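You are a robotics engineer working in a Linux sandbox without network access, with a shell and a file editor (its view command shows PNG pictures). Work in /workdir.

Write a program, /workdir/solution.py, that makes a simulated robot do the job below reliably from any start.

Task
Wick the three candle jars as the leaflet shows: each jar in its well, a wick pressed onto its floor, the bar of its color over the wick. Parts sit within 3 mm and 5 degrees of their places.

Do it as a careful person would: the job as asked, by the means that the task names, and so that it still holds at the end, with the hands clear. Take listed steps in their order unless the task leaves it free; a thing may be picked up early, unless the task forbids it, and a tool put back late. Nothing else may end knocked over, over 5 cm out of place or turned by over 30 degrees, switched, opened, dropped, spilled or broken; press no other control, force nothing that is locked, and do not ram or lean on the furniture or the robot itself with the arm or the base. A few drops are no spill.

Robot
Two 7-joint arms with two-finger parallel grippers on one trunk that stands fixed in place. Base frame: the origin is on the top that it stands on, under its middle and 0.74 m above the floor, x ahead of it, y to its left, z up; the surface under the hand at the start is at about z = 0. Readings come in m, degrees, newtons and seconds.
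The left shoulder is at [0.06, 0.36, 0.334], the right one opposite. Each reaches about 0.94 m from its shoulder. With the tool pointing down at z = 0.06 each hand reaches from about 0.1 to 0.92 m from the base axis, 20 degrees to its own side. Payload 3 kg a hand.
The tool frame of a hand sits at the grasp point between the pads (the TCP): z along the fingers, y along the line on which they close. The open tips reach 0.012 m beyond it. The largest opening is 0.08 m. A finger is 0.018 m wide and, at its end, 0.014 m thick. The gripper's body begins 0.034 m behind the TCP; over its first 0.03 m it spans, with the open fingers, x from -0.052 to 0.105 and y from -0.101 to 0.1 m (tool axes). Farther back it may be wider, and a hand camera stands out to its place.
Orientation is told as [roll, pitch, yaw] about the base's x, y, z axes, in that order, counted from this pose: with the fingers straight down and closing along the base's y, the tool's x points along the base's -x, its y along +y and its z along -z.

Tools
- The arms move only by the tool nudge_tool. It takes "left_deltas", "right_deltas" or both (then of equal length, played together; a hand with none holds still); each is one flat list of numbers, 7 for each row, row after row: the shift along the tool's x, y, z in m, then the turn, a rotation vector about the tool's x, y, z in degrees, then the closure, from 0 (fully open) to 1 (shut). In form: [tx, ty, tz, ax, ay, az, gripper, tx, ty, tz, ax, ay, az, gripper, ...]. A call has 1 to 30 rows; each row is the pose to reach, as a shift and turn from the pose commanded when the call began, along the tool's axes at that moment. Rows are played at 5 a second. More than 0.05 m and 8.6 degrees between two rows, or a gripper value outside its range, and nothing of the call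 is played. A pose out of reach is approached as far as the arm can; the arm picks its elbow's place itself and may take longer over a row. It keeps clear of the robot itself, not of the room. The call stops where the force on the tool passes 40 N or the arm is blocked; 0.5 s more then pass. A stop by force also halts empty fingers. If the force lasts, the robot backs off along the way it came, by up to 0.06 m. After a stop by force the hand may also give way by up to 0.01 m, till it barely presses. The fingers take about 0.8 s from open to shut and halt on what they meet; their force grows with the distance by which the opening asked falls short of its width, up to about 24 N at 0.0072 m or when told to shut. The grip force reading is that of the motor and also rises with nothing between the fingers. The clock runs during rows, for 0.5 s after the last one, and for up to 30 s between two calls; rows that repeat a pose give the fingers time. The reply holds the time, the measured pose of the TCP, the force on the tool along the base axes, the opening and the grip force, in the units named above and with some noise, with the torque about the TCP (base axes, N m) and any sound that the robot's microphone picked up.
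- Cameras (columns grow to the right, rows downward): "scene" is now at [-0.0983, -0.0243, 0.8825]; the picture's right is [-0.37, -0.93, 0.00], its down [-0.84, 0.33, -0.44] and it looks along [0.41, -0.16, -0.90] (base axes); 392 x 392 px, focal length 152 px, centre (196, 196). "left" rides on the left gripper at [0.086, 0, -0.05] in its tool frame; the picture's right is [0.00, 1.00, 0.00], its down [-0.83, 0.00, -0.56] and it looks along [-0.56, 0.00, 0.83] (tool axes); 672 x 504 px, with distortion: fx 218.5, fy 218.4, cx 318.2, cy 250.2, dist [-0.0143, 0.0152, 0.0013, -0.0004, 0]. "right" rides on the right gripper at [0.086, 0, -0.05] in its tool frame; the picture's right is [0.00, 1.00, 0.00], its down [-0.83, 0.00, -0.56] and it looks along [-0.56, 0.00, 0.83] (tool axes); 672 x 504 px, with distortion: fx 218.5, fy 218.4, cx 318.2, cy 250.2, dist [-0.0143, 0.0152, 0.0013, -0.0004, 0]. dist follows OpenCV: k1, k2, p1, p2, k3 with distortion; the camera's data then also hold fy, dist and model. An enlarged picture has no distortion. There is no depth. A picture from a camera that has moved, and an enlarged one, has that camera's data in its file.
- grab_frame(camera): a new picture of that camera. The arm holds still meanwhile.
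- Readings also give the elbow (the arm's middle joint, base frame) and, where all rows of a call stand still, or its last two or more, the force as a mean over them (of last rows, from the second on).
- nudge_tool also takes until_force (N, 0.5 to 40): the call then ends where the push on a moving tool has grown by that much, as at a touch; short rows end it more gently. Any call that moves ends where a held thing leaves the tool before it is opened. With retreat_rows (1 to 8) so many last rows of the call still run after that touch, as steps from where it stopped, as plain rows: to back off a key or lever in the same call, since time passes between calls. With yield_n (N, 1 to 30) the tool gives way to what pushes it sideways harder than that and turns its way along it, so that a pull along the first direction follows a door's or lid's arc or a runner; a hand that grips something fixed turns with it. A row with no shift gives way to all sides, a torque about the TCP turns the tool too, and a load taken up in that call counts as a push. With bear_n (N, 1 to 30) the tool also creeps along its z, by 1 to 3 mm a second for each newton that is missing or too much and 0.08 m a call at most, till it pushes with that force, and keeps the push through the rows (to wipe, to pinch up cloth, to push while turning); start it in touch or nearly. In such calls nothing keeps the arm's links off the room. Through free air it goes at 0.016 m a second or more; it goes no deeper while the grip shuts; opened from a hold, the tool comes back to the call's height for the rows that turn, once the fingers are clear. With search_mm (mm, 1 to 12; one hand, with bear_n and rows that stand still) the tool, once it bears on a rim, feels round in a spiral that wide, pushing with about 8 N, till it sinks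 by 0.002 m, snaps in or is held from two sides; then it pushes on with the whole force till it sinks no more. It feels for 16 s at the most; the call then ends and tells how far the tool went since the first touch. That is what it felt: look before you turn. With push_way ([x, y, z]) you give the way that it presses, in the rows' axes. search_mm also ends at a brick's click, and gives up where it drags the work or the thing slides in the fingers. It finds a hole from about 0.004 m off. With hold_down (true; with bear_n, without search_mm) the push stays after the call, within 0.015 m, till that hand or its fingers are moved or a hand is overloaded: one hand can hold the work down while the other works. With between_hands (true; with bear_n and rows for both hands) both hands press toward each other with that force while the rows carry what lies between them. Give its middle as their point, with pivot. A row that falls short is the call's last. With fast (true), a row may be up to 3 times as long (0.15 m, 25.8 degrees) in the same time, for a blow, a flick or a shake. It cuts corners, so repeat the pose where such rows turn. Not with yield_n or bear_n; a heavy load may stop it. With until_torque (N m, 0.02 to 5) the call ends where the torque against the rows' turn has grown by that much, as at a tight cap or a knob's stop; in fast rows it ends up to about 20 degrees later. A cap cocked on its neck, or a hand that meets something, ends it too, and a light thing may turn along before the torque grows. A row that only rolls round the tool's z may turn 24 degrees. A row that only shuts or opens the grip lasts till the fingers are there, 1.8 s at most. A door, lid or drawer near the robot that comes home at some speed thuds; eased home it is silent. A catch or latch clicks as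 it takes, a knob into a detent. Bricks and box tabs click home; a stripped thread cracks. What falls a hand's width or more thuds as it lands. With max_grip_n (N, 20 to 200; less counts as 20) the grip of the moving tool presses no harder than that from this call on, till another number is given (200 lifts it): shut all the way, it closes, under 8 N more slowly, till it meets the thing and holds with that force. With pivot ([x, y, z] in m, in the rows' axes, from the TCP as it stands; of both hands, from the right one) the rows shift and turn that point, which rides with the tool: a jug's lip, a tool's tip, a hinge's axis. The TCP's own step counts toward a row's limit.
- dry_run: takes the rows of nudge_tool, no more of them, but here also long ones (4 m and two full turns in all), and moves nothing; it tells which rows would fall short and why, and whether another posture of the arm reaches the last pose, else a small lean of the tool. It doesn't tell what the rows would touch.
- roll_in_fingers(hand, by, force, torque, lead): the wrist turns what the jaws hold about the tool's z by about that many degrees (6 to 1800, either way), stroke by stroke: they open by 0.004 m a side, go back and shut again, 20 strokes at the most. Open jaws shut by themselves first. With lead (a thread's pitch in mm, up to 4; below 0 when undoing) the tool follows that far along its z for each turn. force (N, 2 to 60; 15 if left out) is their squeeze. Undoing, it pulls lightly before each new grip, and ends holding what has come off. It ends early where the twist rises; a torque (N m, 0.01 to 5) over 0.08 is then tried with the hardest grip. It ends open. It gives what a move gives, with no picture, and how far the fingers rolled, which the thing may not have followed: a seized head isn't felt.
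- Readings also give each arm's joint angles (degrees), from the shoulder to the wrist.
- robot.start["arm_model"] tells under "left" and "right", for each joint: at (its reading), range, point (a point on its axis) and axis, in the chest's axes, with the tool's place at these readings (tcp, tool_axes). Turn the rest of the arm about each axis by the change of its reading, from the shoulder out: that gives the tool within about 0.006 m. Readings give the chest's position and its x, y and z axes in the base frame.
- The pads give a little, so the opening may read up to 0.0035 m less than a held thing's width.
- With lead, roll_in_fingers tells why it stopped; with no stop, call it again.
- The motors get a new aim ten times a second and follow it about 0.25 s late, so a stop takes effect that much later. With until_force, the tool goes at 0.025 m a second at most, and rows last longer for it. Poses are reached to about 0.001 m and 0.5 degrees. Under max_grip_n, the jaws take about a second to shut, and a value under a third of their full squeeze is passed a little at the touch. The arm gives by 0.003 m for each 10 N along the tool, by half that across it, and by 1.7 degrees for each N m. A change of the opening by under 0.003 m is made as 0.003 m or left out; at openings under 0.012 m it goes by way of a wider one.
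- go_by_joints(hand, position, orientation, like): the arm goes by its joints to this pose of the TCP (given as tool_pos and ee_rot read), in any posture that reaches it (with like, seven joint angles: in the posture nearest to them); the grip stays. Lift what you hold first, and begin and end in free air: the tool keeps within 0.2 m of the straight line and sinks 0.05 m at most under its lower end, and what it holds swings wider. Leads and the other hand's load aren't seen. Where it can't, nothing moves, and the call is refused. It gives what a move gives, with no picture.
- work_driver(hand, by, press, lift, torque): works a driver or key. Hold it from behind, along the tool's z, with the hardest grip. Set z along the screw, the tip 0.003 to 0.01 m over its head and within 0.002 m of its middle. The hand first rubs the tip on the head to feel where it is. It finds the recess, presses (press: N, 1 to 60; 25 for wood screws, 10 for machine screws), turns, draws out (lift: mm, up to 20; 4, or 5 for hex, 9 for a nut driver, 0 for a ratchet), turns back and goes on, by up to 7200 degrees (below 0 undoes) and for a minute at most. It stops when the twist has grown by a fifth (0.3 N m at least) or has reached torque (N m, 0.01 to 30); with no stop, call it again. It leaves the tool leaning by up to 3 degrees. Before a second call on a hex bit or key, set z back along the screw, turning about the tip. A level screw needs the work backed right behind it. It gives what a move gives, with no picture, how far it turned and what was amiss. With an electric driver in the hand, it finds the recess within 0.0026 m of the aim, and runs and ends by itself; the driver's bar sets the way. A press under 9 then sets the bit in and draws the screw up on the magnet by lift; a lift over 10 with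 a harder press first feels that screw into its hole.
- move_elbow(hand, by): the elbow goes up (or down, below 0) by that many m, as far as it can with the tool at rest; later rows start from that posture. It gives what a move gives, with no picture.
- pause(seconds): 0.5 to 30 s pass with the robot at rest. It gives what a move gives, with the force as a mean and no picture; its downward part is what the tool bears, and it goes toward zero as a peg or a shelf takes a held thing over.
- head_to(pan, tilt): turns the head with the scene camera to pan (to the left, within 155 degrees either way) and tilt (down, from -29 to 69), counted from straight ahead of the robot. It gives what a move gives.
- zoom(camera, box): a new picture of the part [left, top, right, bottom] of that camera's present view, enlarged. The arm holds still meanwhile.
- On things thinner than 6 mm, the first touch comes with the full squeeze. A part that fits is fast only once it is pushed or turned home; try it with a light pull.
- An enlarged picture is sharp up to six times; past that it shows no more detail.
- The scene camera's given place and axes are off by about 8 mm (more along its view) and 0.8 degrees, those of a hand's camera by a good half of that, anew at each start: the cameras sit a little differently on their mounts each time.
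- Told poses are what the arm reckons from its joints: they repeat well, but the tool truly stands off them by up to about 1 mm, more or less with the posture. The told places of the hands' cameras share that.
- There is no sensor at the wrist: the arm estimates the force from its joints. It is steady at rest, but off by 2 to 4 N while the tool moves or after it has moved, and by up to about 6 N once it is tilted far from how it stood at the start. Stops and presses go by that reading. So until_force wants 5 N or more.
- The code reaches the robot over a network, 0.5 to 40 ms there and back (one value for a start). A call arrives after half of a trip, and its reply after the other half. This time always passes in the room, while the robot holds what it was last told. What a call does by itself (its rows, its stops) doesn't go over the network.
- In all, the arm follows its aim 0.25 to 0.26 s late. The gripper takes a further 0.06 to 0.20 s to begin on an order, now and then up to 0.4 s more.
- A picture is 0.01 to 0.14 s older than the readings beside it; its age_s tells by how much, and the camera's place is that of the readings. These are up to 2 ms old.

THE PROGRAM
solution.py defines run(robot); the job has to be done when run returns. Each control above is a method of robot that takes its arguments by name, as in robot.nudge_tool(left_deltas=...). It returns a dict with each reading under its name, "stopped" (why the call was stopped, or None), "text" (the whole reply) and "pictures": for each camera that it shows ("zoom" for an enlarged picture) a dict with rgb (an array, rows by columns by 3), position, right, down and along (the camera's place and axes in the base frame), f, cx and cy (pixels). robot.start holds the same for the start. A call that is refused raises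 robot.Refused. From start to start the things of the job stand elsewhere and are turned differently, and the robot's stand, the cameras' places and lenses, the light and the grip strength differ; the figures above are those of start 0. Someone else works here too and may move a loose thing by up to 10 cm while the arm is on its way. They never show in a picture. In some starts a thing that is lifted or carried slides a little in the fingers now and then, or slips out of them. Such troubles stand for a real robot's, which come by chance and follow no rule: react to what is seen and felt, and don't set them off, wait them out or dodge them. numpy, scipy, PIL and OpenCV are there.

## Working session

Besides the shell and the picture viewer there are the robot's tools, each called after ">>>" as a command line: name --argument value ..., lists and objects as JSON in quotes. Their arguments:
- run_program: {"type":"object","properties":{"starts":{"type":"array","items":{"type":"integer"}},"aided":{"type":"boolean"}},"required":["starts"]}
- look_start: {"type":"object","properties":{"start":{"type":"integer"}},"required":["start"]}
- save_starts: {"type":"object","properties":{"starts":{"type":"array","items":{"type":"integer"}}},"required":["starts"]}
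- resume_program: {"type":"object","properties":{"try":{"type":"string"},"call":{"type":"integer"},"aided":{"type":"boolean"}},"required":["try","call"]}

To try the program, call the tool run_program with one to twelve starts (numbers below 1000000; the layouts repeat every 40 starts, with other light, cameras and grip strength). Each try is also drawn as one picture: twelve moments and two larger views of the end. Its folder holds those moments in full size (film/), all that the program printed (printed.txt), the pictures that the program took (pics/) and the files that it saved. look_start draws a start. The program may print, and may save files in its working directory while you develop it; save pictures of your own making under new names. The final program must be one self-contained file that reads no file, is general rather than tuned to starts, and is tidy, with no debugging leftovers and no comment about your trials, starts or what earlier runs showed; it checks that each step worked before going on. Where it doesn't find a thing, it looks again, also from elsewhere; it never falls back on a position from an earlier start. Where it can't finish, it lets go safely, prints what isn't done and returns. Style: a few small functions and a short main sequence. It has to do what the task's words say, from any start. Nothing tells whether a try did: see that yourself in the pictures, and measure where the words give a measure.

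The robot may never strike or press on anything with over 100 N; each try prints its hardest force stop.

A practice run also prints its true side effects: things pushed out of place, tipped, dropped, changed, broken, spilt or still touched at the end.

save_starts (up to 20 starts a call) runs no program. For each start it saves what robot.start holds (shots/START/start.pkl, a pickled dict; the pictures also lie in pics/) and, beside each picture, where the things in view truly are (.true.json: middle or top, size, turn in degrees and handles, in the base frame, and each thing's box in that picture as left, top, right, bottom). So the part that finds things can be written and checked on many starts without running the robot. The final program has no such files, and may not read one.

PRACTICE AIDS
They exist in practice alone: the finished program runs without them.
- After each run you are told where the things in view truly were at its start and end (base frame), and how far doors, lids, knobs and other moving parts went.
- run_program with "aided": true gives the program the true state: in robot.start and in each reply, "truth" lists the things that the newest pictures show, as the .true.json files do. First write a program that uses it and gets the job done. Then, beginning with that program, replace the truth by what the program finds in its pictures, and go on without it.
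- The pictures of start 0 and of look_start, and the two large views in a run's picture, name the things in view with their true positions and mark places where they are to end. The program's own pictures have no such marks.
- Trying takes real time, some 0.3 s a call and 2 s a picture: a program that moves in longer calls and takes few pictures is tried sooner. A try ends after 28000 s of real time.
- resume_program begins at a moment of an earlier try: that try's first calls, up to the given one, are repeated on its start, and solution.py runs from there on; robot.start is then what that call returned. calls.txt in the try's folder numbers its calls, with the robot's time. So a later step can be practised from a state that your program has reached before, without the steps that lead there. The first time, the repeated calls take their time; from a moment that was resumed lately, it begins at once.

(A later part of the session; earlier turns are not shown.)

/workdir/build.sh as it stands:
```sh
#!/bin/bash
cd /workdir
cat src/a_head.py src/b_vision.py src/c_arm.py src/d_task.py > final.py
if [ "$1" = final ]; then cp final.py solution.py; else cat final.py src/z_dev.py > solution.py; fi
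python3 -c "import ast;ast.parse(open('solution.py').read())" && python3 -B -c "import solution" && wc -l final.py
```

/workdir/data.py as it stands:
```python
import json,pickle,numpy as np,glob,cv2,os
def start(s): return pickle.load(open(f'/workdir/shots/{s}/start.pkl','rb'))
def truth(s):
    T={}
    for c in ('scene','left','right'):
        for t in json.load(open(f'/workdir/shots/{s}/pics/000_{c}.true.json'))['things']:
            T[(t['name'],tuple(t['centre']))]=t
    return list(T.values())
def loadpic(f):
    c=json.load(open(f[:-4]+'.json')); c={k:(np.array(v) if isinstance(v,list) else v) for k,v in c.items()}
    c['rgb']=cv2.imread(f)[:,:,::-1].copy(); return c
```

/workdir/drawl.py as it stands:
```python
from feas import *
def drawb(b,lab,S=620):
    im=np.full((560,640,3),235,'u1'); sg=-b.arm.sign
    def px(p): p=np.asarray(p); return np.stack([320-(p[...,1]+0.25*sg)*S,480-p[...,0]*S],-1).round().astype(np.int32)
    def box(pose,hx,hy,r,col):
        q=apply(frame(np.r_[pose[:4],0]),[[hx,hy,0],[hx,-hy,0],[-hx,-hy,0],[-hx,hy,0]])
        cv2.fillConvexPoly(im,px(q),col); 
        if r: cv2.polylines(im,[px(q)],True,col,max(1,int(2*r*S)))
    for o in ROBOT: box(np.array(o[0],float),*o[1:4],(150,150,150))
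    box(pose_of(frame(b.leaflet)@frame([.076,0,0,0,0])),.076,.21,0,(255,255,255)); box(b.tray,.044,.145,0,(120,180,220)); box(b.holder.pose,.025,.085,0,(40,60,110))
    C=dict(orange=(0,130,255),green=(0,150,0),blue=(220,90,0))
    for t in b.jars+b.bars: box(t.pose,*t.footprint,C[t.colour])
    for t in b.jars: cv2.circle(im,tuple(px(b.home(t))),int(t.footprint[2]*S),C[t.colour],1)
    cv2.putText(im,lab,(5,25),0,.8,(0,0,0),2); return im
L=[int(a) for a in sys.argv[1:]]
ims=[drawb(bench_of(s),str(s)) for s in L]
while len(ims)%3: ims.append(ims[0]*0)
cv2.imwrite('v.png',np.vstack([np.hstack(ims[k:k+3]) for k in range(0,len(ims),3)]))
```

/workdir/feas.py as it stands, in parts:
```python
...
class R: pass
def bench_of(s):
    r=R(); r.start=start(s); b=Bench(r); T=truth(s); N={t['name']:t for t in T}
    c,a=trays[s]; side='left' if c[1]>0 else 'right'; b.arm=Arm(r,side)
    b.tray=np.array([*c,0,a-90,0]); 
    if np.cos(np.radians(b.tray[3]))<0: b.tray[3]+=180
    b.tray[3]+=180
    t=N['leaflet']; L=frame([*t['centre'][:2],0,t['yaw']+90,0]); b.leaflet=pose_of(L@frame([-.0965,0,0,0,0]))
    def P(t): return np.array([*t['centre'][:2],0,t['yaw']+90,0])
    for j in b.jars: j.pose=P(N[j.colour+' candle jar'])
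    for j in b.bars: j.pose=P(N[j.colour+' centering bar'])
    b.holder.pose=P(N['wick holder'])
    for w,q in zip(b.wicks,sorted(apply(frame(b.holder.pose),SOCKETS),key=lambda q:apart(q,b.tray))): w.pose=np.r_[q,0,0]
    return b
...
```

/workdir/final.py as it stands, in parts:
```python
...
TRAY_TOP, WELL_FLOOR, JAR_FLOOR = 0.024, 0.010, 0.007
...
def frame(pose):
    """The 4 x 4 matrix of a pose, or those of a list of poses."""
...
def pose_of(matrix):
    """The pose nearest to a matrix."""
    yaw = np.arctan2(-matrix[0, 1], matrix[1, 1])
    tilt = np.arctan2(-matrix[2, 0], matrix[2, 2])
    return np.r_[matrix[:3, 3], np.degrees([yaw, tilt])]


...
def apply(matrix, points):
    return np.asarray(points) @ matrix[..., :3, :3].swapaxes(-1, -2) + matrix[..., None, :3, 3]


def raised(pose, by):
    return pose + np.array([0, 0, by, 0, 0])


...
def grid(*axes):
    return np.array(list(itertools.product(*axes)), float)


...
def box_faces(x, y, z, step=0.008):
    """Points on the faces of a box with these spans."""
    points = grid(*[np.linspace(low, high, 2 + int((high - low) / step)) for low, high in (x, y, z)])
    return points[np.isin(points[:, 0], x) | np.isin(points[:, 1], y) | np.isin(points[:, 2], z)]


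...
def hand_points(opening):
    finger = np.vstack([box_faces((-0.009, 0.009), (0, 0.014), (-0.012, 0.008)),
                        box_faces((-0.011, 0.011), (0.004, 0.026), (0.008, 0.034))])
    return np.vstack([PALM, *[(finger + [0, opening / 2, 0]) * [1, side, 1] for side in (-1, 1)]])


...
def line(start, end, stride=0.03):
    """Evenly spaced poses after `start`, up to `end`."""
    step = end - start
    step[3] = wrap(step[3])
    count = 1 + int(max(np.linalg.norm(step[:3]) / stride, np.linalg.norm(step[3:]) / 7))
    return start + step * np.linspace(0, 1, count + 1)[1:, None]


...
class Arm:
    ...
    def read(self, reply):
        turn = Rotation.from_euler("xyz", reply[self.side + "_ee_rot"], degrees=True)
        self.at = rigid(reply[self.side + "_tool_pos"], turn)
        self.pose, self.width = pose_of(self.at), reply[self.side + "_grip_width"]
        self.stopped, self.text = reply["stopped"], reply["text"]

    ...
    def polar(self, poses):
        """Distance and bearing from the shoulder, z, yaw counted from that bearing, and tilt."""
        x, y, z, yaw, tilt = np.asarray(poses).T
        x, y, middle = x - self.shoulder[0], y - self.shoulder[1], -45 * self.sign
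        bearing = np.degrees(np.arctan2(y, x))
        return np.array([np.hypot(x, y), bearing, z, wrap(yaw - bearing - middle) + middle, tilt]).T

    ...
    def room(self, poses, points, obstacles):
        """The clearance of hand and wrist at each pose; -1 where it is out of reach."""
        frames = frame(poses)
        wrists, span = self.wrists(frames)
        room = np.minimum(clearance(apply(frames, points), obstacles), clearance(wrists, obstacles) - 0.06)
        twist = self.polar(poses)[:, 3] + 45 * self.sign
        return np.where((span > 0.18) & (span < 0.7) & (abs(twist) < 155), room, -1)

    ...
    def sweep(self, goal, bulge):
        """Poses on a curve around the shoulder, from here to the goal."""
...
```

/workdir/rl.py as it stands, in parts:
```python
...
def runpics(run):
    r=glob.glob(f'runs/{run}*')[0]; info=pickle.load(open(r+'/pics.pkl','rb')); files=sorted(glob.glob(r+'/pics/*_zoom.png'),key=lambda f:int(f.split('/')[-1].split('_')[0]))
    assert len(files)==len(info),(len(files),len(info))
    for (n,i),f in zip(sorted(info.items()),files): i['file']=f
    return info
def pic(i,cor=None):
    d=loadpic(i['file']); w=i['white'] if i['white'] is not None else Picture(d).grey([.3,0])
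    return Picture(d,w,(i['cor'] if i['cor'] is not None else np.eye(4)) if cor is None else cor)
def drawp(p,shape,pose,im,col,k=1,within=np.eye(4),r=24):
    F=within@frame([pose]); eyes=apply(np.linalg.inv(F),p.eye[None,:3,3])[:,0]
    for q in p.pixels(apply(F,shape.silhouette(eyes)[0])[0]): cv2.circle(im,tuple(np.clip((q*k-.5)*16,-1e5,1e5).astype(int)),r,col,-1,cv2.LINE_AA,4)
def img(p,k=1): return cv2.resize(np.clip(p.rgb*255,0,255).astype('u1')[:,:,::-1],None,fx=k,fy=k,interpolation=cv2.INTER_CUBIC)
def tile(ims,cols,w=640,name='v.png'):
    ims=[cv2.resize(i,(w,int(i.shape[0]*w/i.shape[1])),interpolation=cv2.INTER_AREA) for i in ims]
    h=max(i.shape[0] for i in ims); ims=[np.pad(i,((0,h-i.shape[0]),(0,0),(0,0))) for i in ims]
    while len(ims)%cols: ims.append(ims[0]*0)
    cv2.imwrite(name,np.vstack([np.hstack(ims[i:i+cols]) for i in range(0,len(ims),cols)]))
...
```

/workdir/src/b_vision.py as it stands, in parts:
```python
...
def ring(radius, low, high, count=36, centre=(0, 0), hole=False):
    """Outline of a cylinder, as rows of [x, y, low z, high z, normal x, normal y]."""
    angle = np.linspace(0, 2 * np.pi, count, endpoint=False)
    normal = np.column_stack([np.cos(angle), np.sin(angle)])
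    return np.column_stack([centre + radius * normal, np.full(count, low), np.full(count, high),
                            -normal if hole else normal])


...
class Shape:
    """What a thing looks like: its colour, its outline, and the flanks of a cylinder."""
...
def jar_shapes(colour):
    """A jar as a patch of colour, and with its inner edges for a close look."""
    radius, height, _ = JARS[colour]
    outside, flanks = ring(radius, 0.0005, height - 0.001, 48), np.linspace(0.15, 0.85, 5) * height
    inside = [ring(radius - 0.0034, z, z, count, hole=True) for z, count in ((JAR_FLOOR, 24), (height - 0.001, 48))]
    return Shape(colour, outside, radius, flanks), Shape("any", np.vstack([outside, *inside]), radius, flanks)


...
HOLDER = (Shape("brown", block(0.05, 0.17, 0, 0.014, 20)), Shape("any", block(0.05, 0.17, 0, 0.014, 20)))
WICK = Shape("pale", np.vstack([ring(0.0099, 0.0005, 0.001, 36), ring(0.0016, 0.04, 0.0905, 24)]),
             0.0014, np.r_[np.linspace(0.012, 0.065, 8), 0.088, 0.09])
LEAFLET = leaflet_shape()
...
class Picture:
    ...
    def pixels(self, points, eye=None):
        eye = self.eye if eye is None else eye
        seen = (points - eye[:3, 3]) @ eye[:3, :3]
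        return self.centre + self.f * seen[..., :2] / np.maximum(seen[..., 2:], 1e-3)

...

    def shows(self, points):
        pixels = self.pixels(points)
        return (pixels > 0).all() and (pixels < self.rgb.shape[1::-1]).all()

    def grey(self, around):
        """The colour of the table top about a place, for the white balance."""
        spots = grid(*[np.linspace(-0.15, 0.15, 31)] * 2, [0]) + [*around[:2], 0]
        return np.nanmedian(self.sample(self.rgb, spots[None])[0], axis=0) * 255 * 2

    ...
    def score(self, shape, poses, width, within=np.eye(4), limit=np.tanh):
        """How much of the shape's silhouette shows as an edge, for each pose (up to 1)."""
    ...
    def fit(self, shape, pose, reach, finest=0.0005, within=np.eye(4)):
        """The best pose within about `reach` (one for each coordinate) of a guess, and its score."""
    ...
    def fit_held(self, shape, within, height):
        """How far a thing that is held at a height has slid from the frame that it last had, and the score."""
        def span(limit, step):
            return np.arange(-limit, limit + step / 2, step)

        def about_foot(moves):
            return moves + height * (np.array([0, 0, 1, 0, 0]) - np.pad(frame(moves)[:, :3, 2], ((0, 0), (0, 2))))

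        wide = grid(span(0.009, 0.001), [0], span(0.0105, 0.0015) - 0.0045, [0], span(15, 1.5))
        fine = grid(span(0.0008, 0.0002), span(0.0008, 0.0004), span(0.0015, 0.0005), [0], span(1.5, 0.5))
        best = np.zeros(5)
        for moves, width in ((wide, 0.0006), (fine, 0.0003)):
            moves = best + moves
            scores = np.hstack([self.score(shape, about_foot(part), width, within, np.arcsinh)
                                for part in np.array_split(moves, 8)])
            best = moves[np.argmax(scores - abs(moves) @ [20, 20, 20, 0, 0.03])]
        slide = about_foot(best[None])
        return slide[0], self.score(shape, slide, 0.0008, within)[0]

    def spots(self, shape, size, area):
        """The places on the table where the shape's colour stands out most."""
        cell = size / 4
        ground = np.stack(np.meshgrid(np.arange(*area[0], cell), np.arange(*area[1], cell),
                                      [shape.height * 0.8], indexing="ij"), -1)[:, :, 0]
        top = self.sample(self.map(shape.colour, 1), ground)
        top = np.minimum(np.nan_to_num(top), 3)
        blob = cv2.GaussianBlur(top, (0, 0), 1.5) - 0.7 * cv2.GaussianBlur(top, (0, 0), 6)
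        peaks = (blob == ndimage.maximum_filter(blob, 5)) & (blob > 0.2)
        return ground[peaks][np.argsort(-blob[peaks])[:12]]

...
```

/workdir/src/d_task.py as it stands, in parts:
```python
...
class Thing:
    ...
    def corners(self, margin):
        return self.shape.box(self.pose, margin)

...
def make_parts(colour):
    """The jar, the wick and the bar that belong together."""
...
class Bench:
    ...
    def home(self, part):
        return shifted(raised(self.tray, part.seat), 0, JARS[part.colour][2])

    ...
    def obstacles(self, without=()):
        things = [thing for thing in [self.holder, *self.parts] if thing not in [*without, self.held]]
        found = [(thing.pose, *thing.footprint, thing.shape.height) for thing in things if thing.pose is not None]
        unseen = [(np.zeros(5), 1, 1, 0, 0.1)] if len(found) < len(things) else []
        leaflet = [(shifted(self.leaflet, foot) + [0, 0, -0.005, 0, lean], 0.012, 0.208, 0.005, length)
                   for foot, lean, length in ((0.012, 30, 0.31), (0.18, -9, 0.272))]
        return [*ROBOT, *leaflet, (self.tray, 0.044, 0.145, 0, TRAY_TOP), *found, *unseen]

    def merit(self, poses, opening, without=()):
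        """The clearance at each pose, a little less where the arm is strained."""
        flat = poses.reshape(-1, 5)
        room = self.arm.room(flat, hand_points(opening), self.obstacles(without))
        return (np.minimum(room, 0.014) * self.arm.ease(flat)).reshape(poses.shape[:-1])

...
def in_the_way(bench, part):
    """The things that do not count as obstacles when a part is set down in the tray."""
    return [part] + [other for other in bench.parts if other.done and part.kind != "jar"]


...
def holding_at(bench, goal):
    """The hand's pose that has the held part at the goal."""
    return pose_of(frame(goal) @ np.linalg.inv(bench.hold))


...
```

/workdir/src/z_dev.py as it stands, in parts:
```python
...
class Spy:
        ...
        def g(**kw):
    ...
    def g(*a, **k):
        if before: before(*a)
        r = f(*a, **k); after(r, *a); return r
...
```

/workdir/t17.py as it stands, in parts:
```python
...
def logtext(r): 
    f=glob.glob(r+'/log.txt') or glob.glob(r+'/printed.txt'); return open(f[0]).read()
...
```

View /workdir/v.png

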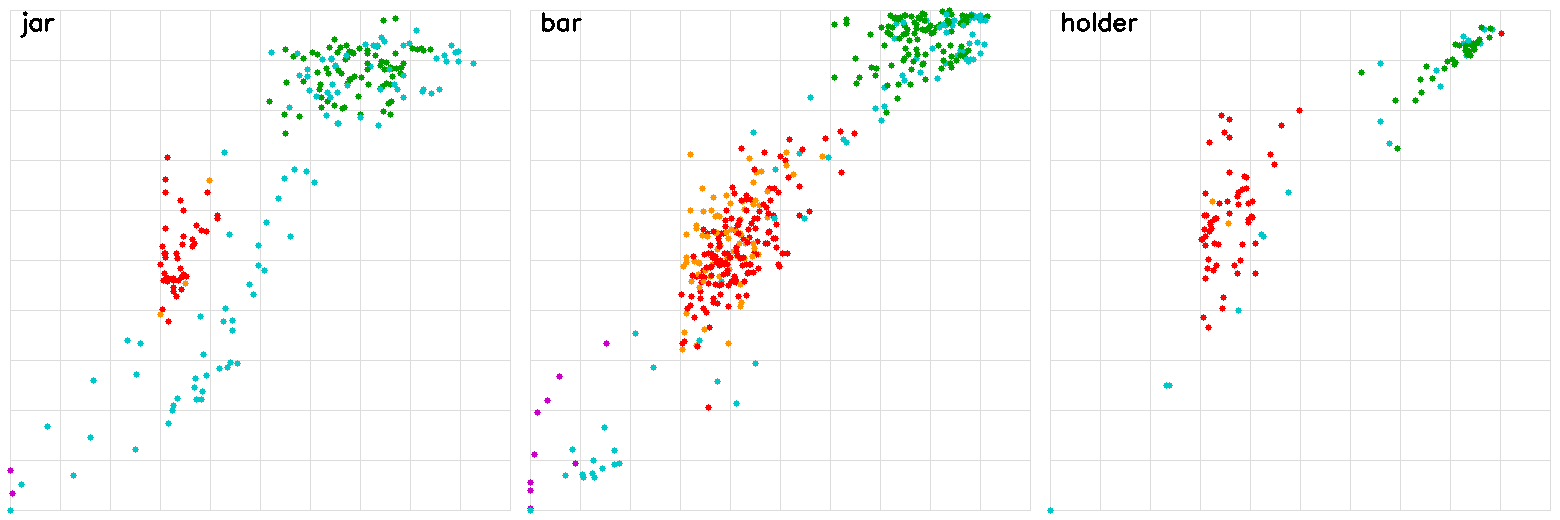

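```bash
cd /workdir; python3 - <<'EOF'
s=open('feas.py').read()
s=s.replace("    b.holder.pose=P(N['wick holder'])","    N.setdefault('wick holder',{6:dict(centre=[.161,-.042],yaw=-143),12:dict(centre=[.181,-.005],yaw=-145)}.get(s,dict(centre=[.6,.6],yaw=0)))\n    b.holder.pose=P(N['wick holder'])")
open('feas.py','w').write(s)
EOF
cat > t19.py <<'EOF'
from feas import *
b=bench_of(12); b.leaflet=np.array([0.5147,0.1337,0,-37.94,0])
for p in b.jars+b.wicks: p.pose=b.home(p); p.done=True
bar=b.bars[0]; bar.pose=np.array([.3401,-.0239,0,81.18,0]); a=b.arm; a.pose=np.array([.3395,-.0286,.048,260.9,48]); a.at=a.aim=frame(a.pose); a.opening=0
b.held=bar; b.hold=np.linalg.inv(frame(raised(a.pose,-.03)))@frame(bar.pose); g=bar.grasps[0]
goals=b.home(bar)+grid([0],[0],[0],[0,180],[0]); hands=np.array([holding_at(b,p) for p in goals]); print(hands,b.merit(hands,g.opening,in_the_way(b,bar)))
points=np.vstack([hand_points(0), apply(b.hold, box_faces(*bar.shape.corners[[0, -1]].T))])
for h in hands:
    goal=raised(h,bar.entry+.016); print('ends',a.room(np.array([a.pose,goal]),points,b.obstacles()),a.polar(a.pose),a.polar(goal))
    for floor in (.05,.15,.25,.35):
        way=a.sweep(goal,0); way[:,2]=np.maximum(way[:,2],floor); way=np.vstack([line(a.pose,way[0]),way[1:],line(way[-1],goal)]); print(floor,np.round(a.room(way,points,b.obstacles())*1000).astype(int))
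EOF
python3 t19.py; python3 drawl.py 12 13 1 5 6 36
```

```text
[[  0.346   0.317   0.067 -48.241  48.   ]
 [  0.339   0.324   0.067 131.759  48.   ]] [ 0.012 -0.492]
ends [-0.005  0.018] [  0.479 -54.274   0.048 -44.826  48.   ] [  0.289  -8.467   0.143 -39.774  48.   ]
0.05 [-5 -5 -5 -5 -5 -3  5  5 13 23 36 40 34 10 18 18]
0.15 [-5  0  9 18 13 17 19 25 24 27 31 32 38 40 40 34 24 24 18]
0.25 [-4  3 12 24 37 40 40 34 35 38 40 40 40 40 40 40 40 40 40 40 40 40 40 40 18]
0.35 [-5  2 11 21 34 40 40 40 40 40 40 40 40 40 40 40 40 40 40 40 40 40 40 40 40 40 40 40 40 40 40 18]
ends [-0.005 -1.   ] [  0.479 -54.274   0.048 -44.826  48.   ] [   0.282   -7.282    0.143 -220.959   48.   ]
0.05 [   -5    -5    -5    -5    -5     4    17    31    32    26     1     0    -1    -2     3     1   -11 -1000 -1000 -1000 -1000 -1000 -1000 -1000]
0.15 [   -5     0     9    18    17    21    27    35    40    40    40    40    40    40    40    40    33 -1000 -1000 -1000 -1000 -1000 -1000 -1000 -1000 -1000 -1000]
0.25 [   -4     3    12    24    37    40    40    40    40    40    40    40    40    40    40    40    40    40    40 -1000 -1000 -1000 -1000 -1000 -1000 -1000 -1000 -1000 -1000 -1000 -1000 -1000 -1000]
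0.35 [   -5     2    11    21    34    40    40    40    40    40    40    40    40    40    40    40    40    40    40    40    40    40    40    33    16 -1000 -1000 -1000 -1000 -1000 -1000 -1000 -1000
 -1000 -1000 -1000 -1000 -1000 -1000 -1000]
```

View /workdir/v.png

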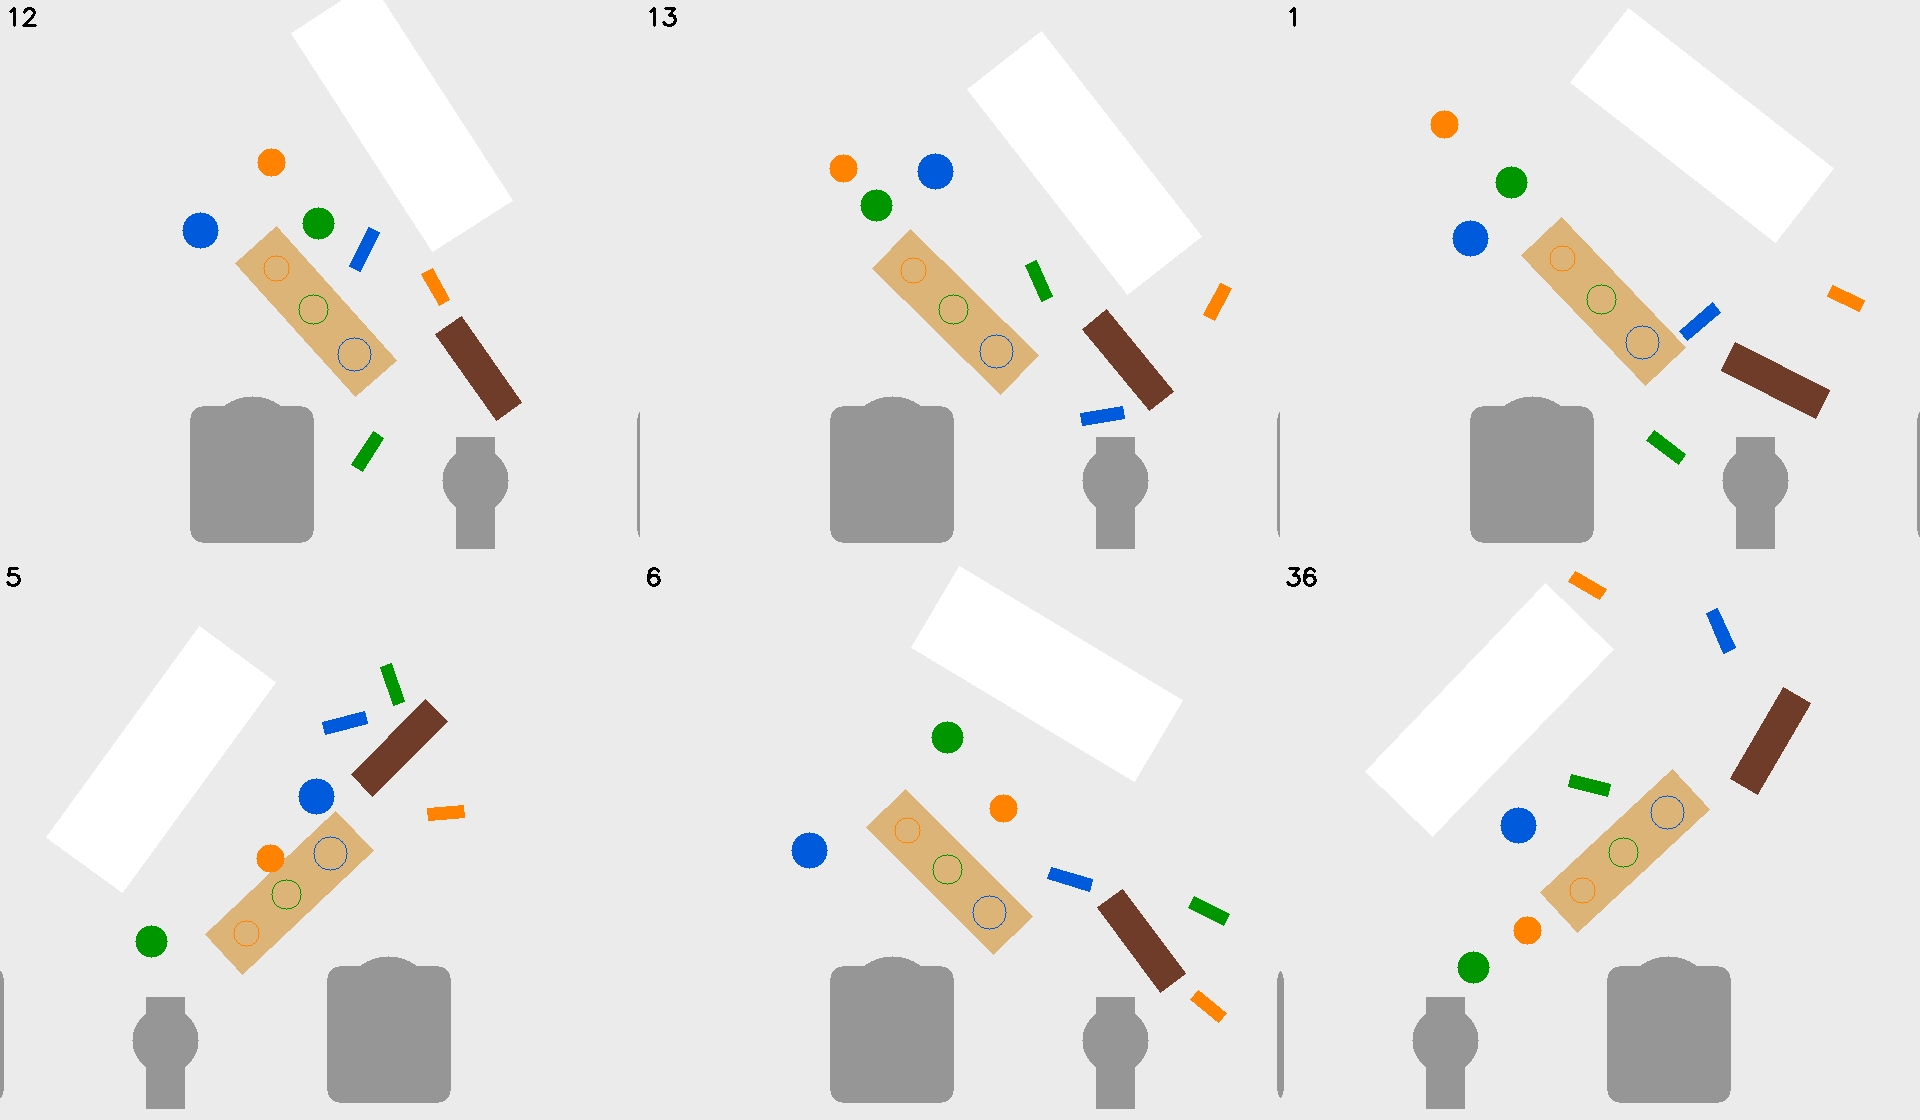

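```bash
cd /workdir; cat > t20.py <<'EOF'
from rl import *
from t17 import logtext
def holds(r):
    txt=logtext(r); I=runpics(r[5:])
    for m in re.finditer(r'\[(\d+) \d+s\] taken (\w+) (\w+) ',txt):
        n=min(k for k in I if k>int(m[1]))
        if I[n]['held']: yield n,I[n],m[2],m[3]
if __name__=='__main__':
  ims=[]
  for r in ('runs/014_start13','runs/014_start7','runs/014_start8','runs/014_start1'):
    for n,i,c,kind in holds(r):
        if kind!='wick': continue
        p=pic(i); w=i['at']@i['hold']; z=np.zeros((1,5))
        best=lambda shapes,vals: vals[np.argmax([p.fit(s,z[0],[.001,.001,0,0,0],.0003,w)[0][0]*0+p.score(s,[p.fit(s,z[0],[.001,.001,0,0,0],.0003,w)[0]],.0003,w,np.arcsinh)[0] for s in shapes])]
        R=np.arange(.009,.0111,.0001); r2=np.arange(.001,.0022,.0001)
        print(r,n,'tab r %.4f'%best([Shape('pale',ring(x,.0005,.001)) for x in R],R),'top r %.4f'%best([Shape('pale',ring(x,.04,.0905,24)) for x in r2],r2),p.fit(Shape('pale',ring(.01,.0005,.001)),z[0],[.001,.001,0,0,0],.0003,w),p.fit(Shape('pale',ring(.0016,.04,.0905)),z[0],[.001,.001,0,0,0],.0003,w))
        if c=='blue':
            im=img(p,2); drawp(p,WICK,z[0],im,(0,0,255),2,w,16); q=(p.pixels(apply(w,[[0,0,0]])[0])*2).astype(int); ims.append(np.pad(im,((200,200),(200,200),(0,0)))[q[1]+80:q[1]+680,q[0]+50:q[0]+350])
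  tile(ims,4,360)
EOF
python3 t20.py
```

```text
runs/014_start13 112 tab r 0.0102 top r 0.0019 (array([0.0005, 0.0008, 0.    , 0.    , 0.    ]), np.float32(0.9563315)) (array([0.0006, 0.0009, 0.    , 0.    , 0.    ]), np.float32(0.74538445))
runs/014_start13 140 tab r 0.0102 top r 0.0010 (array([0.0005, 0.0008, 0.    , 0.    , 0.    ]), np.float32(0.9569877)) (array([-0.0009,  0.0003,  0.    ,  0.    ,  0.    ]), np.float32(0.7551195))
runs/014_start13 161 tab r 0.0102 top r 0.0020 (array([-0.0004,  0.0007,  0.    ,  0.    ,  0.    ]), np.float32(0.9641519)) (array([-0.0018,  0.0003,  0.    ,  0.    ,  0.    ]), np.float32(0.72551334))
runs/014_start7 118 tab r 0.0102 top r 0.0019 (array([ 0.    , -0.0003,  0.    ,  0.    ,  0.    ]), np.float32(0.9610936)) (array([ 0.0005, -0.0002,  0.    ,  0.    ,  0.    ]), np.float32(0.8438334))
runs/014_start7 140 tab r 0.0102 top r 0.0020 (array([-0.0002, -0.0001,  0.    ,  0.    ,  0.    ]), np.float32(0.9540935)) (array([ 0.0001, -0.0004,  0.    ,  0.    ,  0.    ]), np.float32(0.83656573))
runs/014_start7 162 tab r 0.0103 top r 0.0020 (array([ 0.0002, -0.0001,  0.    ,  0.    ,  0.    ]), np.float32(0.94907504)) (array([ 0.0006, -0.0009,  0.    ,  0.    ,  0.    ]), np.float32(0.7857676))
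runs/014_start8 129 tab r 0.0102 top r 0.0018 (array([0.0001, 0.0004, 0.    , 0.    , 0.    ]), np.float32(0.96260685)) (array([0.0005, 0.0006, 0.    , 0.    , 0.    ]), np.float32(0.82160157))
runs/014_start8 151 tab r 0.0102 top r 0.0019 (array([-0.0008,  0.0004,  0.    ,  0.    ,  0.    ]), np.float32(0.9560991)) (array([-0.0005,  0.0008,  0.    ,  0.    ,  0.    ]), np.float32(0.8351552))
runs/014_start8 173 tab r 0.0103 top r 0.0019 (array([-0.0002,  0.0007,  0.    ,  0.    ,  0.    ]), np.float32(0.9526911)) (array([0.    , 0.0006, 0.    , 0.    , 0.    ]), np.float32(0.7713255))
runs/014_start1 112 tab r 0.0101 top r 0.0018 (array([0.0002, 0.0001, 0.    , 0.    , 0.    ]), np.float32(0.9702971)) (array([-0.0013,  0.0004,  0.    ,  0.    ,  0.    ]), np.float32(0.775907))
runs/014_start1 134 tab r 0.0101 top r 0.0018 (array([0.0002, 0.0003, 0.    , 0.    , 0.    ]), np.float32(0.96678925)) (array([0.0003, 0.0004, 0.    , 0.    , 0.    ]), np.float32(0.83545804))
runs/014_start1 156 tab r 0.0101 top r 0.0019 (array([-0.0001,  0.0004,  0.    ,  0.    ,  0.    ]), np.float32(0.9644191)) (array([0.0001, 0.0003, 0.    , 0.    , 0.    ]), np.float32(0.83832353))
```

View /workdir/v.png

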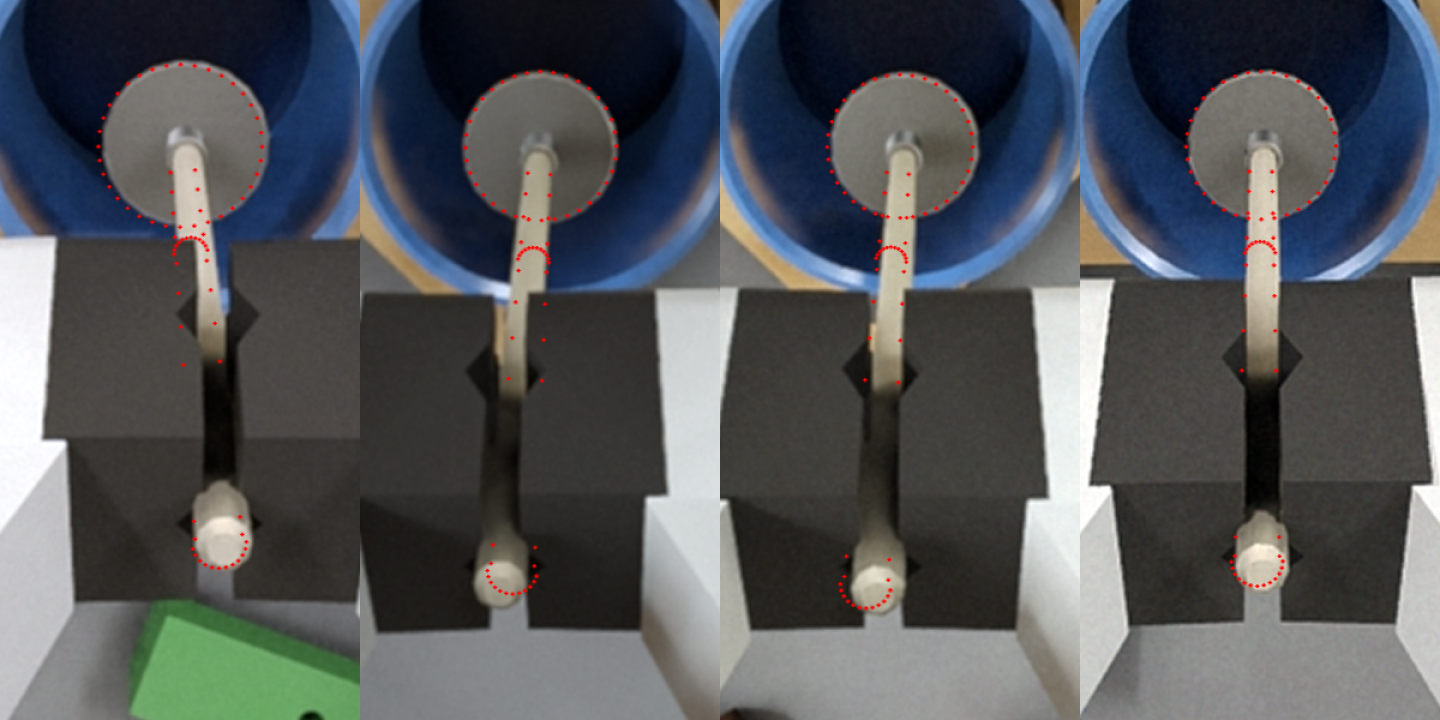

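```bash
cd /workdir; python3 - <<'EOF'
p='src/b_vision.py'; s=open(p).read()
s=s.replace('''WICK = Shape("pale", np.vstack([ring(0.0099, 0.0005, 0.001, 36), ring(0.0016, 0.04, 0.0905, 24)]),
             0.0014, np.r_[np.linspace(0.012, 0.065, 8), 0.088, 0.09])''','''WICK = Shape("pale", np.vstack([ring(0.0102, 0.0005, 0.001, 36), ring(0.0018, 0.088, 0.0905, 16)]),
             0.0015, np.linspace(0.012, 0.05, 8))''')
a=s.index('        wide = grid(span(0.009'); b=s.index('    def spots(')
s=s[:a]+'''        def best(moves, width):
            scores = np.hstack([self.score(shape, about_foot(part), width, within, np.arcsinh)
                                for part in np.array_split(moves, 8)]) - abs(moves) @ [15, 15, 15, 0, 0.02]
            return moves[scores.argmax()], scores.max()

        wide = grid(span(0.009, 0.001), [0], span(0.0105, 0.0015) - 0.0045, [0], span(15, 1.5))
        fine = grid(span(0.0008, 0.0002), span(0.0008, 0.0004), span(0.001, 0.0005), [0], span(1, 0.5))
        (stayed, as_before), (slid, anew) = best(fine, 0.0003), best(best(wide, 0.0006)[0] + fine, 0.0003)
        slide = about_foot(np.array([slid if anew > 1.1 * as_before else stayed]))
        return slide[0], self.score(shape, slide, 0.0008, within)[0]

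'''+s[b:]
a=s.index('    def shows('); b=s.index('    def grey(')
s=s[:a]+s[b:]
open(p,'w').write(s)
EOF
./build.sh; cat > t21.py <<'EOF'
from rl import *
from t20 import holds
rng=np.random.default_rng(1)
for r in ('runs/014_start13','runs/014_start7','runs/014_start8','runs/014_start12'):
    for n,i,c,kind in holds(r):
        part=[t for t in make_parts(c) if t.kind==kind][0]; h=part.grasps[0].height
        p=pic(i); w=i['at']@i['hold']; sl,sc=p.fit_held(part.detail,w,h); o=f"{r[9:]} {c} {kind} {np.round(sl*[1000,1000,1000,1,1],1)[[0,1,2,4]]} {sc:.2f} |"
        for k in range(3):
            m=np.array([rng.normal()*.002,0,-rng.uniform(0,.008),0,rng.normal()*4]); S=frame([0,0,h,0,0])@frame(m)@frame([0,0,-h,0,0])
            w2=w@np.linalg.inv(S); s2,sc=p.fit_held(part.detail,w2,h); e=pose_of(np.linalg.inv(w)@w2@frame(s2))
            o+=f" {np.round(e*[1000,1000,1000,1,1],1)[[0,2,4]]} {sc:.2f}"
        print(o)
EOF
time python3 t21.py
```

```text
969 final.py
start13 orange jar [-0.5  0.8  1.  -0.5] 0.86 | [-0.4  1.1 -0.8] 0.86 [-0.5  1.  -0.8] 0.86 [-0.5  0.8 -0.5] 0.85
start13 green jar [-0.8  0.8  0.   0. ] 0.81 | [-5.1  6.3 -0.2] 0.70 [-3.9  2.4  1.9] 0.80 [-2.9  1.6  1.2] 0.80
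start13 blue jar [-0.8  0.   0.5  0. ] 0.83 | [-0.8  0.6 -0. ] 0.83 [-0.3  0.3 -0.5] 0.83 [-0.5  0.3 -0.3] 0.83
start13 orange wick [0.6 0.8 0.  0. ] 0.89 | [0.5 0.3 0.1] 0.89 [-0.5  4.   0. ] 0.88 [-0.6  6.2 -2.7] 0.75
start13 green wick [ 0.6  0.8 -0.5  0. ] 0.93 | [-0.3  3.2  0.3] 0.83 [-0.2  2.9 -0.8] 0.91 [-1.   5.7  0.4] 0.77
start13 blue wick [-0.4  0.4  0.   0. ] 0.92 | [-1.7  5.   1. ] 0.81 [-1.5  4.4 -0.3] 0.92 [-1.2  4.  -1. ] 0.93
start7 orange jar [ 0.5 -0.4  0.  -0.5] 0.84 | [ 0.7  0.4 -1.2] 0.85 [ 0.1  0.8 -0.7] 0.84 [ 0.5  0.2 -0.6] 0.84
start7 green jar [ 0.2  0.   1.  -0.5] 0.81 | [ 0.2  0.8 -0.1] 0.81 [ 0.2  1.  -0.4] 0.81 [ 0.2  0.9 -0.3] 0.81
start7 blue jar [-0.4 -0.4  1.   0. ] 0.93 | [-0.4  1.2 -0. ] 0.94 [-4.7  2.1  3.9] 0.89 [ 0.9  0.8 -1.1] 0.95
start7 orange wick [-0.2  0.   1.   0. ] 0.94 | [-0.1  0.7  0.3] 0.94 [-0.8  3.2 -0.4] 0.94 [-0.4  1.5  0.1] 0.94
start7 green wick [-0.4  0.   1.   0. ] 0.92 | [-1.   2.7 -0.1] 0.92 [-0.7  1.5  0. ] 0.92 [-1.   2.7 -0.3] 0.92
start7 blue wick [-0.1 -0.4  1.   0.5] 0.89 | [-1.1  3.9 -0.4] 0.91 [-1.5  5.3 -0.4] 0.88 [-1.1  3.7  0.1] 0.87
start7 orange bar [-0.2  0.4 -0.5  0. ] 0.93 | [-0.4 -0.4  0.8] 0.93 [ 0.7  0.1 -2.4] 0.91 [-0.4 -0.5  0.9] 0.93
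start7 green bar [-0.4  0.   0.   0. ] 0.91 | [-0.8 -0.4  0.8] 0.92 [-1.3 -0.6  2.9] 0.92 [-1.1 -0.5  2. ] 0.92
start7 blue bar [ 0.4 -0.4  0.   0. ] 0.93 | [-0.2  0.3  2.4] 0.92 [ 0.6  0.1 -1.1] 0.94 [ 0.8 -0.2 -1.3] 0.94
start8 orange jar [ 0.5  0.4  0.5 -0.5] 0.82 | [ 0.8  0.3 -0.7] 0.83 [ 0.4  0.6 -0.6] 0.82 [ 0.7  1.1 -2.3] 0.85
start8 green jar [-1.4  0.8  0.  -0.5] 0.79 | [-1.7  0.4 -0.1] 0.78 [-1.5  0.3 -0.4] 0.79 [-1.4 -0.  -0.3] 0.79
start8 blue jar [-0.4  0.4 -0.5  0. ] 0.84 | [-0.1 -0.9 -0. ] 0.85 [-0.2 -0.9  0.1] 0.85 [-0.2 -0.9 -0.1] 0.85
start8 orange wick [0.1 0.4 0.  0.5] 0.94 | [0.  0.7 0.7] 0.92 [ 0.5 -1.1  0.7] 0.94 [ 0.4 -0.4  0.3] 0.94
start8 green wick [-0.8  0.4  0.   0. ] 0.91 | [-0.4 -1.   0.3] 0.92 [-0.3 -2.3  0.8] 0.93 [-0.7 -0.5  0.2] 0.92
start8 blue wick [-0.2  0.8  0.   0. ] 0.92 | [ 0.4 -2.   0.7] 0.91 [-0.2  0.3  0.1] 0.92 [-0.2  0.   0.2] 0.92
start8 orange bar [-0.   0.4 -0.5  0. ] 0.93 | [ 0.7 -0.3 -4.4] 0.91 [ 0.1 -0.7 -0.2] 0.93 [ 0.6 -1.  -1.2] 0.93
start8 green bar [-1.  -0.8 -0.5  0.5] 0.92 | [-1.2 -0.8  1.2] 0.92 [-1.1 -0.7  1. ] 0.92 [-1.5 -0.9  2.6] 0.92
start8 blue bar [-0.  -0.4 -1.   0. ] 0.94 | [-0.9 -2.2  1.7] 0.94 [-0.7 -2.1  1. ] 0.93 [-1.2 -2.1  3.7] 0.93
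start12 orange jar [ 0.3 -0.8  0.5 -0.5] 0.85 | [-6.   4.8  4.8] 0.77 [ 0.5  1.1 -2. ] 0.86 [-1.   0.6  1.7] 0.82
start12 green jar [ 0.  -0.8  0.  -0.5] 0.81 | [-0.1 -0.5 -0.1] 0.81 [ 0.1 -0.3 -0.4] 0.81 [-5.4  1.8  4.1] 0.79
start12 blue jar [-0.  0.  0.  0.] 0.81 | [-0.2  0.2  0.1] 0.81 [-0.1  0.3  0. ] 0.81 [ 0.1  0.1 -0.3] 0.81
start12 orange wick [-0.1 -0.8 -0.5  0.5] 0.92 | [-0.6  0.9  1.4] 0.91 [-0.1 -0.7  1.9] 0.91 [-0.4  0.3  0.2] 0.92
start12 green wick [-0.1 -0.4  0.   0.5] 0.94 | [-0.1 -0.3  0.3] 0.92 [-0.7  2.7  0.7] 0.93 [ 0.4 -1.9  1. ] 0.94
start12 blue wick [-0.6 -0.4  0.   1. ] 0.94 | [-0.7  0.7  0.6] 0.94 [-1.   1.7  0.9] 0.94 [-0.7  0.7  1.2] 0.94
start12 orange bar [-0.1  0.  -0.5  1. ] 0.97 | [-2.4  0.1 10.8] 0.97 [-0.7 -0.1  3.4] 0.97 [-0.9 -0.5  4.1] 0.97
start12 green bar [-2.6  0.  -4.   2. ] 0.90 | [-2.3 -3.5  1.8] 0.90 [-2.9 -4.   3.1] 0.91 [-2.5 -3.7  2.2] 0.90
real	0m30.809s
user	0m30.547s
sys	0m0.420s
```

```bash
cd /workdir; python3 - <<'EOF'
p='src/b_vision.py'; s=open(p).read()
s=s.replace('''    inside = [ring(radius - 0.0034, z, z, count, hole=True) for z, count in ((JAR_FLOOR, 24), (height - 0.001, 48))]''','''    inside = [ring(radius - wall, z, z, count) for wall, z, count in
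              ((0.0034, JAR_FLOOR, 24), (0.0034, height - 0.001, 48), (0, height - 0.001, 24))]''')
a=s.index('        def best(moves, width):'); b=s.index('    def spots(')
s=s[:a]+'''        def ranked(moves, width):
            scores = np.hstack([self.score(shape, about_foot(part), width, within, np.arcsinh)
                                for part in np.array_split(moves, 1 + len(moves) // 1000)])
            scores -= abs(moves) @ [15, 15, 15, 0, 0.02]
            return moves[np.argsort(-scores)], scores.max()

        wide = grid(span(0.009, 0.001), span(0.0005, 0.001), span(0.0105, 0.0015) - 0.0045, [0], span(15, 1.5))
        fine = grid(span(0.0008, 0.0002), span(0.0008, 0.0004), span(0.001, 0.0005), [0], span(1, 0.5))
        stayed, as_before = ranked(fine, 0.0003)
        slid, anew = ranked(np.vstack(ranked(wide, 0.0006)[0][:6, None] + fine), 0.0003)
        slide = about_foot((slid if anew > 1.1 * as_before else stayed)[:1])
        return slide[0], self.score(shape, slide, 0.0008, within)[0]

'''+s[b:]
open(p,'w').write(s)
EOF
./build.sh; time python3 t21.py
```

```text
972 final.py
start13 orange jar [-0.3  0.8  0.5 -0.5] 0.87 | [-0.2  0.6 -0.8] 0.87 [-0.5  1.  -0.8] 0.87 [-0.5  0.8 -0.5] 0.87
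start13 green jar [-0.8  0.9  0.5 -0.5] 0.85 | [-0.6  0.5 -0.7] 0.85 [-1.   0.9 -0.6] 0.84 [-0.9  0.6 -0.3] 0.85
start13 blue jar [-0.8  0.   0.5  0. ] 0.86 | [-0.6  0.1 -0. ] 0.86 [-0.3  0.3 -0.5] 0.86 [-0.5  0.3 -0.3] 0.86
start13 orange wick [0.6 0.8 0.  0. ] 0.89 | [0.5 0.3 0.1] 0.89 [ 0.5 -0.   0. ] 0.90 [ 0.5  0.4 -0.2] 0.90
start13 green wick [ 0.6  0.8 -0.5  0. ] 0.93 | [ 0.3  0.7 -0.2] 0.91 [ 0.2  1.3 -0.3] 0.91 [ 0.5  0.2 -0.1] 0.91
start13 blue wick [-0.4  0.4  0.   0. ] 0.92 | [-0.4  0.   0. ] 0.92 [-0.6  0.9 -0.3] 0.92 [-0.4 -0.1  0. ] 0.92
start7 orange jar [ 0.5 -0.4  0.  -0.5] 0.85 | [ 0.4  0.3 -0.7] 0.86 [ 0.2  0.3 -0.2] 0.85 [ 0.5  0.2 -0.6] 0.86
start7 green jar [0.2 0.  0.5 0. ] 0.83 | [ 0.2  0.8 -0.1] 0.83 [ 0.2  1.  -0.4] 0.83 [ 0.2  0.9 -0.3] 0.83
start7 blue jar [-0.4 -0.4  1.   0. ] 0.94 | [ 0.9  0.7 -1. ] 0.96 [-4.7  2.1  3.9] 0.90 [ 1.5  0.3 -1.6] 0.96
start7 orange wick [-0.2  0.   1.   0. ] 0.94 | [-0.1  0.7  0.3] 0.94 [-0.2  1.1  0.1] 0.94 [-0.2  1.   0.1] 0.94
start7 green wick [-0.4  0.   1.   0. ] 0.92 | [-1.   2.7 -0.1] 0.92 [-0.7  1.5  0. ] 0.92 [-0.4  0.6  0.2] 0.92
start7 blue wick [-0.1 -0.4  1.   0.5] 0.89 | [-0.9  3.4  0.1] 0.88 [-1.2  4.4 -0.4] 0.89 [-0.6  2.6  0.1] 0.88
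start7 orange bar [-0.2  0.4 -0.5  0. ] 0.93 | [-0.4 -0.4  0.8] 0.93 [ 0.4  0.1 -0.9] 0.92 [-0.4 -0.5  0.9] 0.93
start7 green bar [-0.4  0.   0.   0. ] 0.91 | [-0.8 -0.4  0.8] 0.92 [-1.  -0.6  1.4] 0.92 [-1.1 -0.5  2. ] 0.92
start7 blue bar [ 0.4 -0.4  0.   0. ] 0.93 | [ 0.5 -0.3 -0.1] 0.93 [ 0.6  0.1 -1.1] 0.94 [ 0.5 -0.2 -0.3] 0.93
start8 orange jar [ 0.5  0.4  0.5 -0.5] 0.84 | [ 0.8  0.3 -0.7] 0.84 [ 0.1  0.6 -0.1] 0.84 [ 0.3  0.6 -0.3] 0.84
start8 green jar [-1.6  0.9 -0.   0. ] 0.81 | [-1.7  0.4 -0.1] 0.80 [-1.5  0.3 -0.4] 0.80 [-1.4 -0.  -0.3] 0.81
start8 blue jar [-0.2  0.4 -1.   0. ] 0.87 | [-0.3 -0.9 -0. ] 0.87 [-0.2 -0.9  0.1] 0.87 [-0.2 -0.9 -0.1] 0.87
start8 orange wick [0.1 0.4 0.  0.5] 0.94 | [ 0.3 -0.8  0.7] 0.94 [0.2 0.4 0.2] 0.94 [0.2 0.1 0.3] 0.94
start8 green wick [-0.8  0.4  0.   0. ] 0.91 | [-1.1  1.  -0.2] 0.91 [-0.5 -0.7  0.3] 0.93 [-1.2  1.4 -0.3] 0.92
start8 blue wick [-0.2  0.8  0.   0. ] 0.92 | [-0.1 -0.4  0.2] 0.92 [-0.8  1.9 -0.4] 0.91 [-0.  -0.5  0.2] 0.92
start8 orange bar [-0.   0.4 -0.5  0. ] 0.93 | [ 0.7 -0.3 -4.4] 0.91 [ 0.1 -0.7 -0.2] 0.93 [ 0.1 -0.5 -0.2] 0.93
start8 green bar [-1.  -0.8 -0.5  0.5] 0.92 | [-1.2 -0.8  0.7] 0.92 [-1.1 -0.7  1. ] 0.92 [-1.4 -0.9  1.6] 0.92
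start8 blue bar [-0.  -0.4 -1.   0. ] 0.94 | [-0.5 -1.7  1.2] 0.93 [-0.7 -2.1  1. ] 0.93 [-0.9 -2.1  2.2] 0.93
start12 orange jar [ 0.3 -0.8  0.5 -0.5] 0.85 | [-0.   0.6 -0.2] 0.85 [ 0.2  0.6 -0.5] 0.85 [ 0.1  0.6 -0.3] 0.85
start12 green jar [-0.  -0.8 -0.5  0. ] 0.84 | [-0.1 -0.5 -0.1] 0.83 [ 0.1 -0.3 -0.4] 0.83 [-0.1 -0.1 -0.4] 0.83
start12 blue jar [-0.  0.  0.  0.] 0.83 | [-0.2  0.2  0.1] 0.83 [-0.1  0.3  0. ] 0.83 [ 0.1  0.1 -0.3] 0.83
start12 orange wick [-0.1 -0.8 -0.5  0.5] 0.92 | [-0.  -0.6  0.4] 0.92 [-0.1 -0.7  1.9] 0.91 [-0.4  0.3  0.2] 0.92
start12 green wick [-0.1 -0.4  0.   0.5] 0.94 | [-0.1 -0.3  0.3] 0.93 [ 0.4 -1.8  0.7] 0.94 [ 0.4 -1.4  0.5] 0.94
start12 blue wick [-0.6 -0.4  0.   1. ] 0.94 | [-0.7  0.2  0.6] 0.93 [-1.   1.7  0.9] 0.94 [-0.6  0.2  0.7] 0.93
start12 orange bar [-0.1  0.  -0.5  1. ] 0.97 | [-2.2 -0.5  9.3] 0.97 [-0.5 -0.1  2.9] 0.98 [-0.9 -0.5  4.1] 0.97
start12 green bar [-2.  -0.1 -3.5  0. ] 0.90 | [-2.3 -3.5  1.8] 0.90 [-2.6 -4.   1.6] 0.90 [-2.5 -3.7  2.2] 0.90
real	1m23.860s
user	1m22.970s
sys	0m4.945s
```

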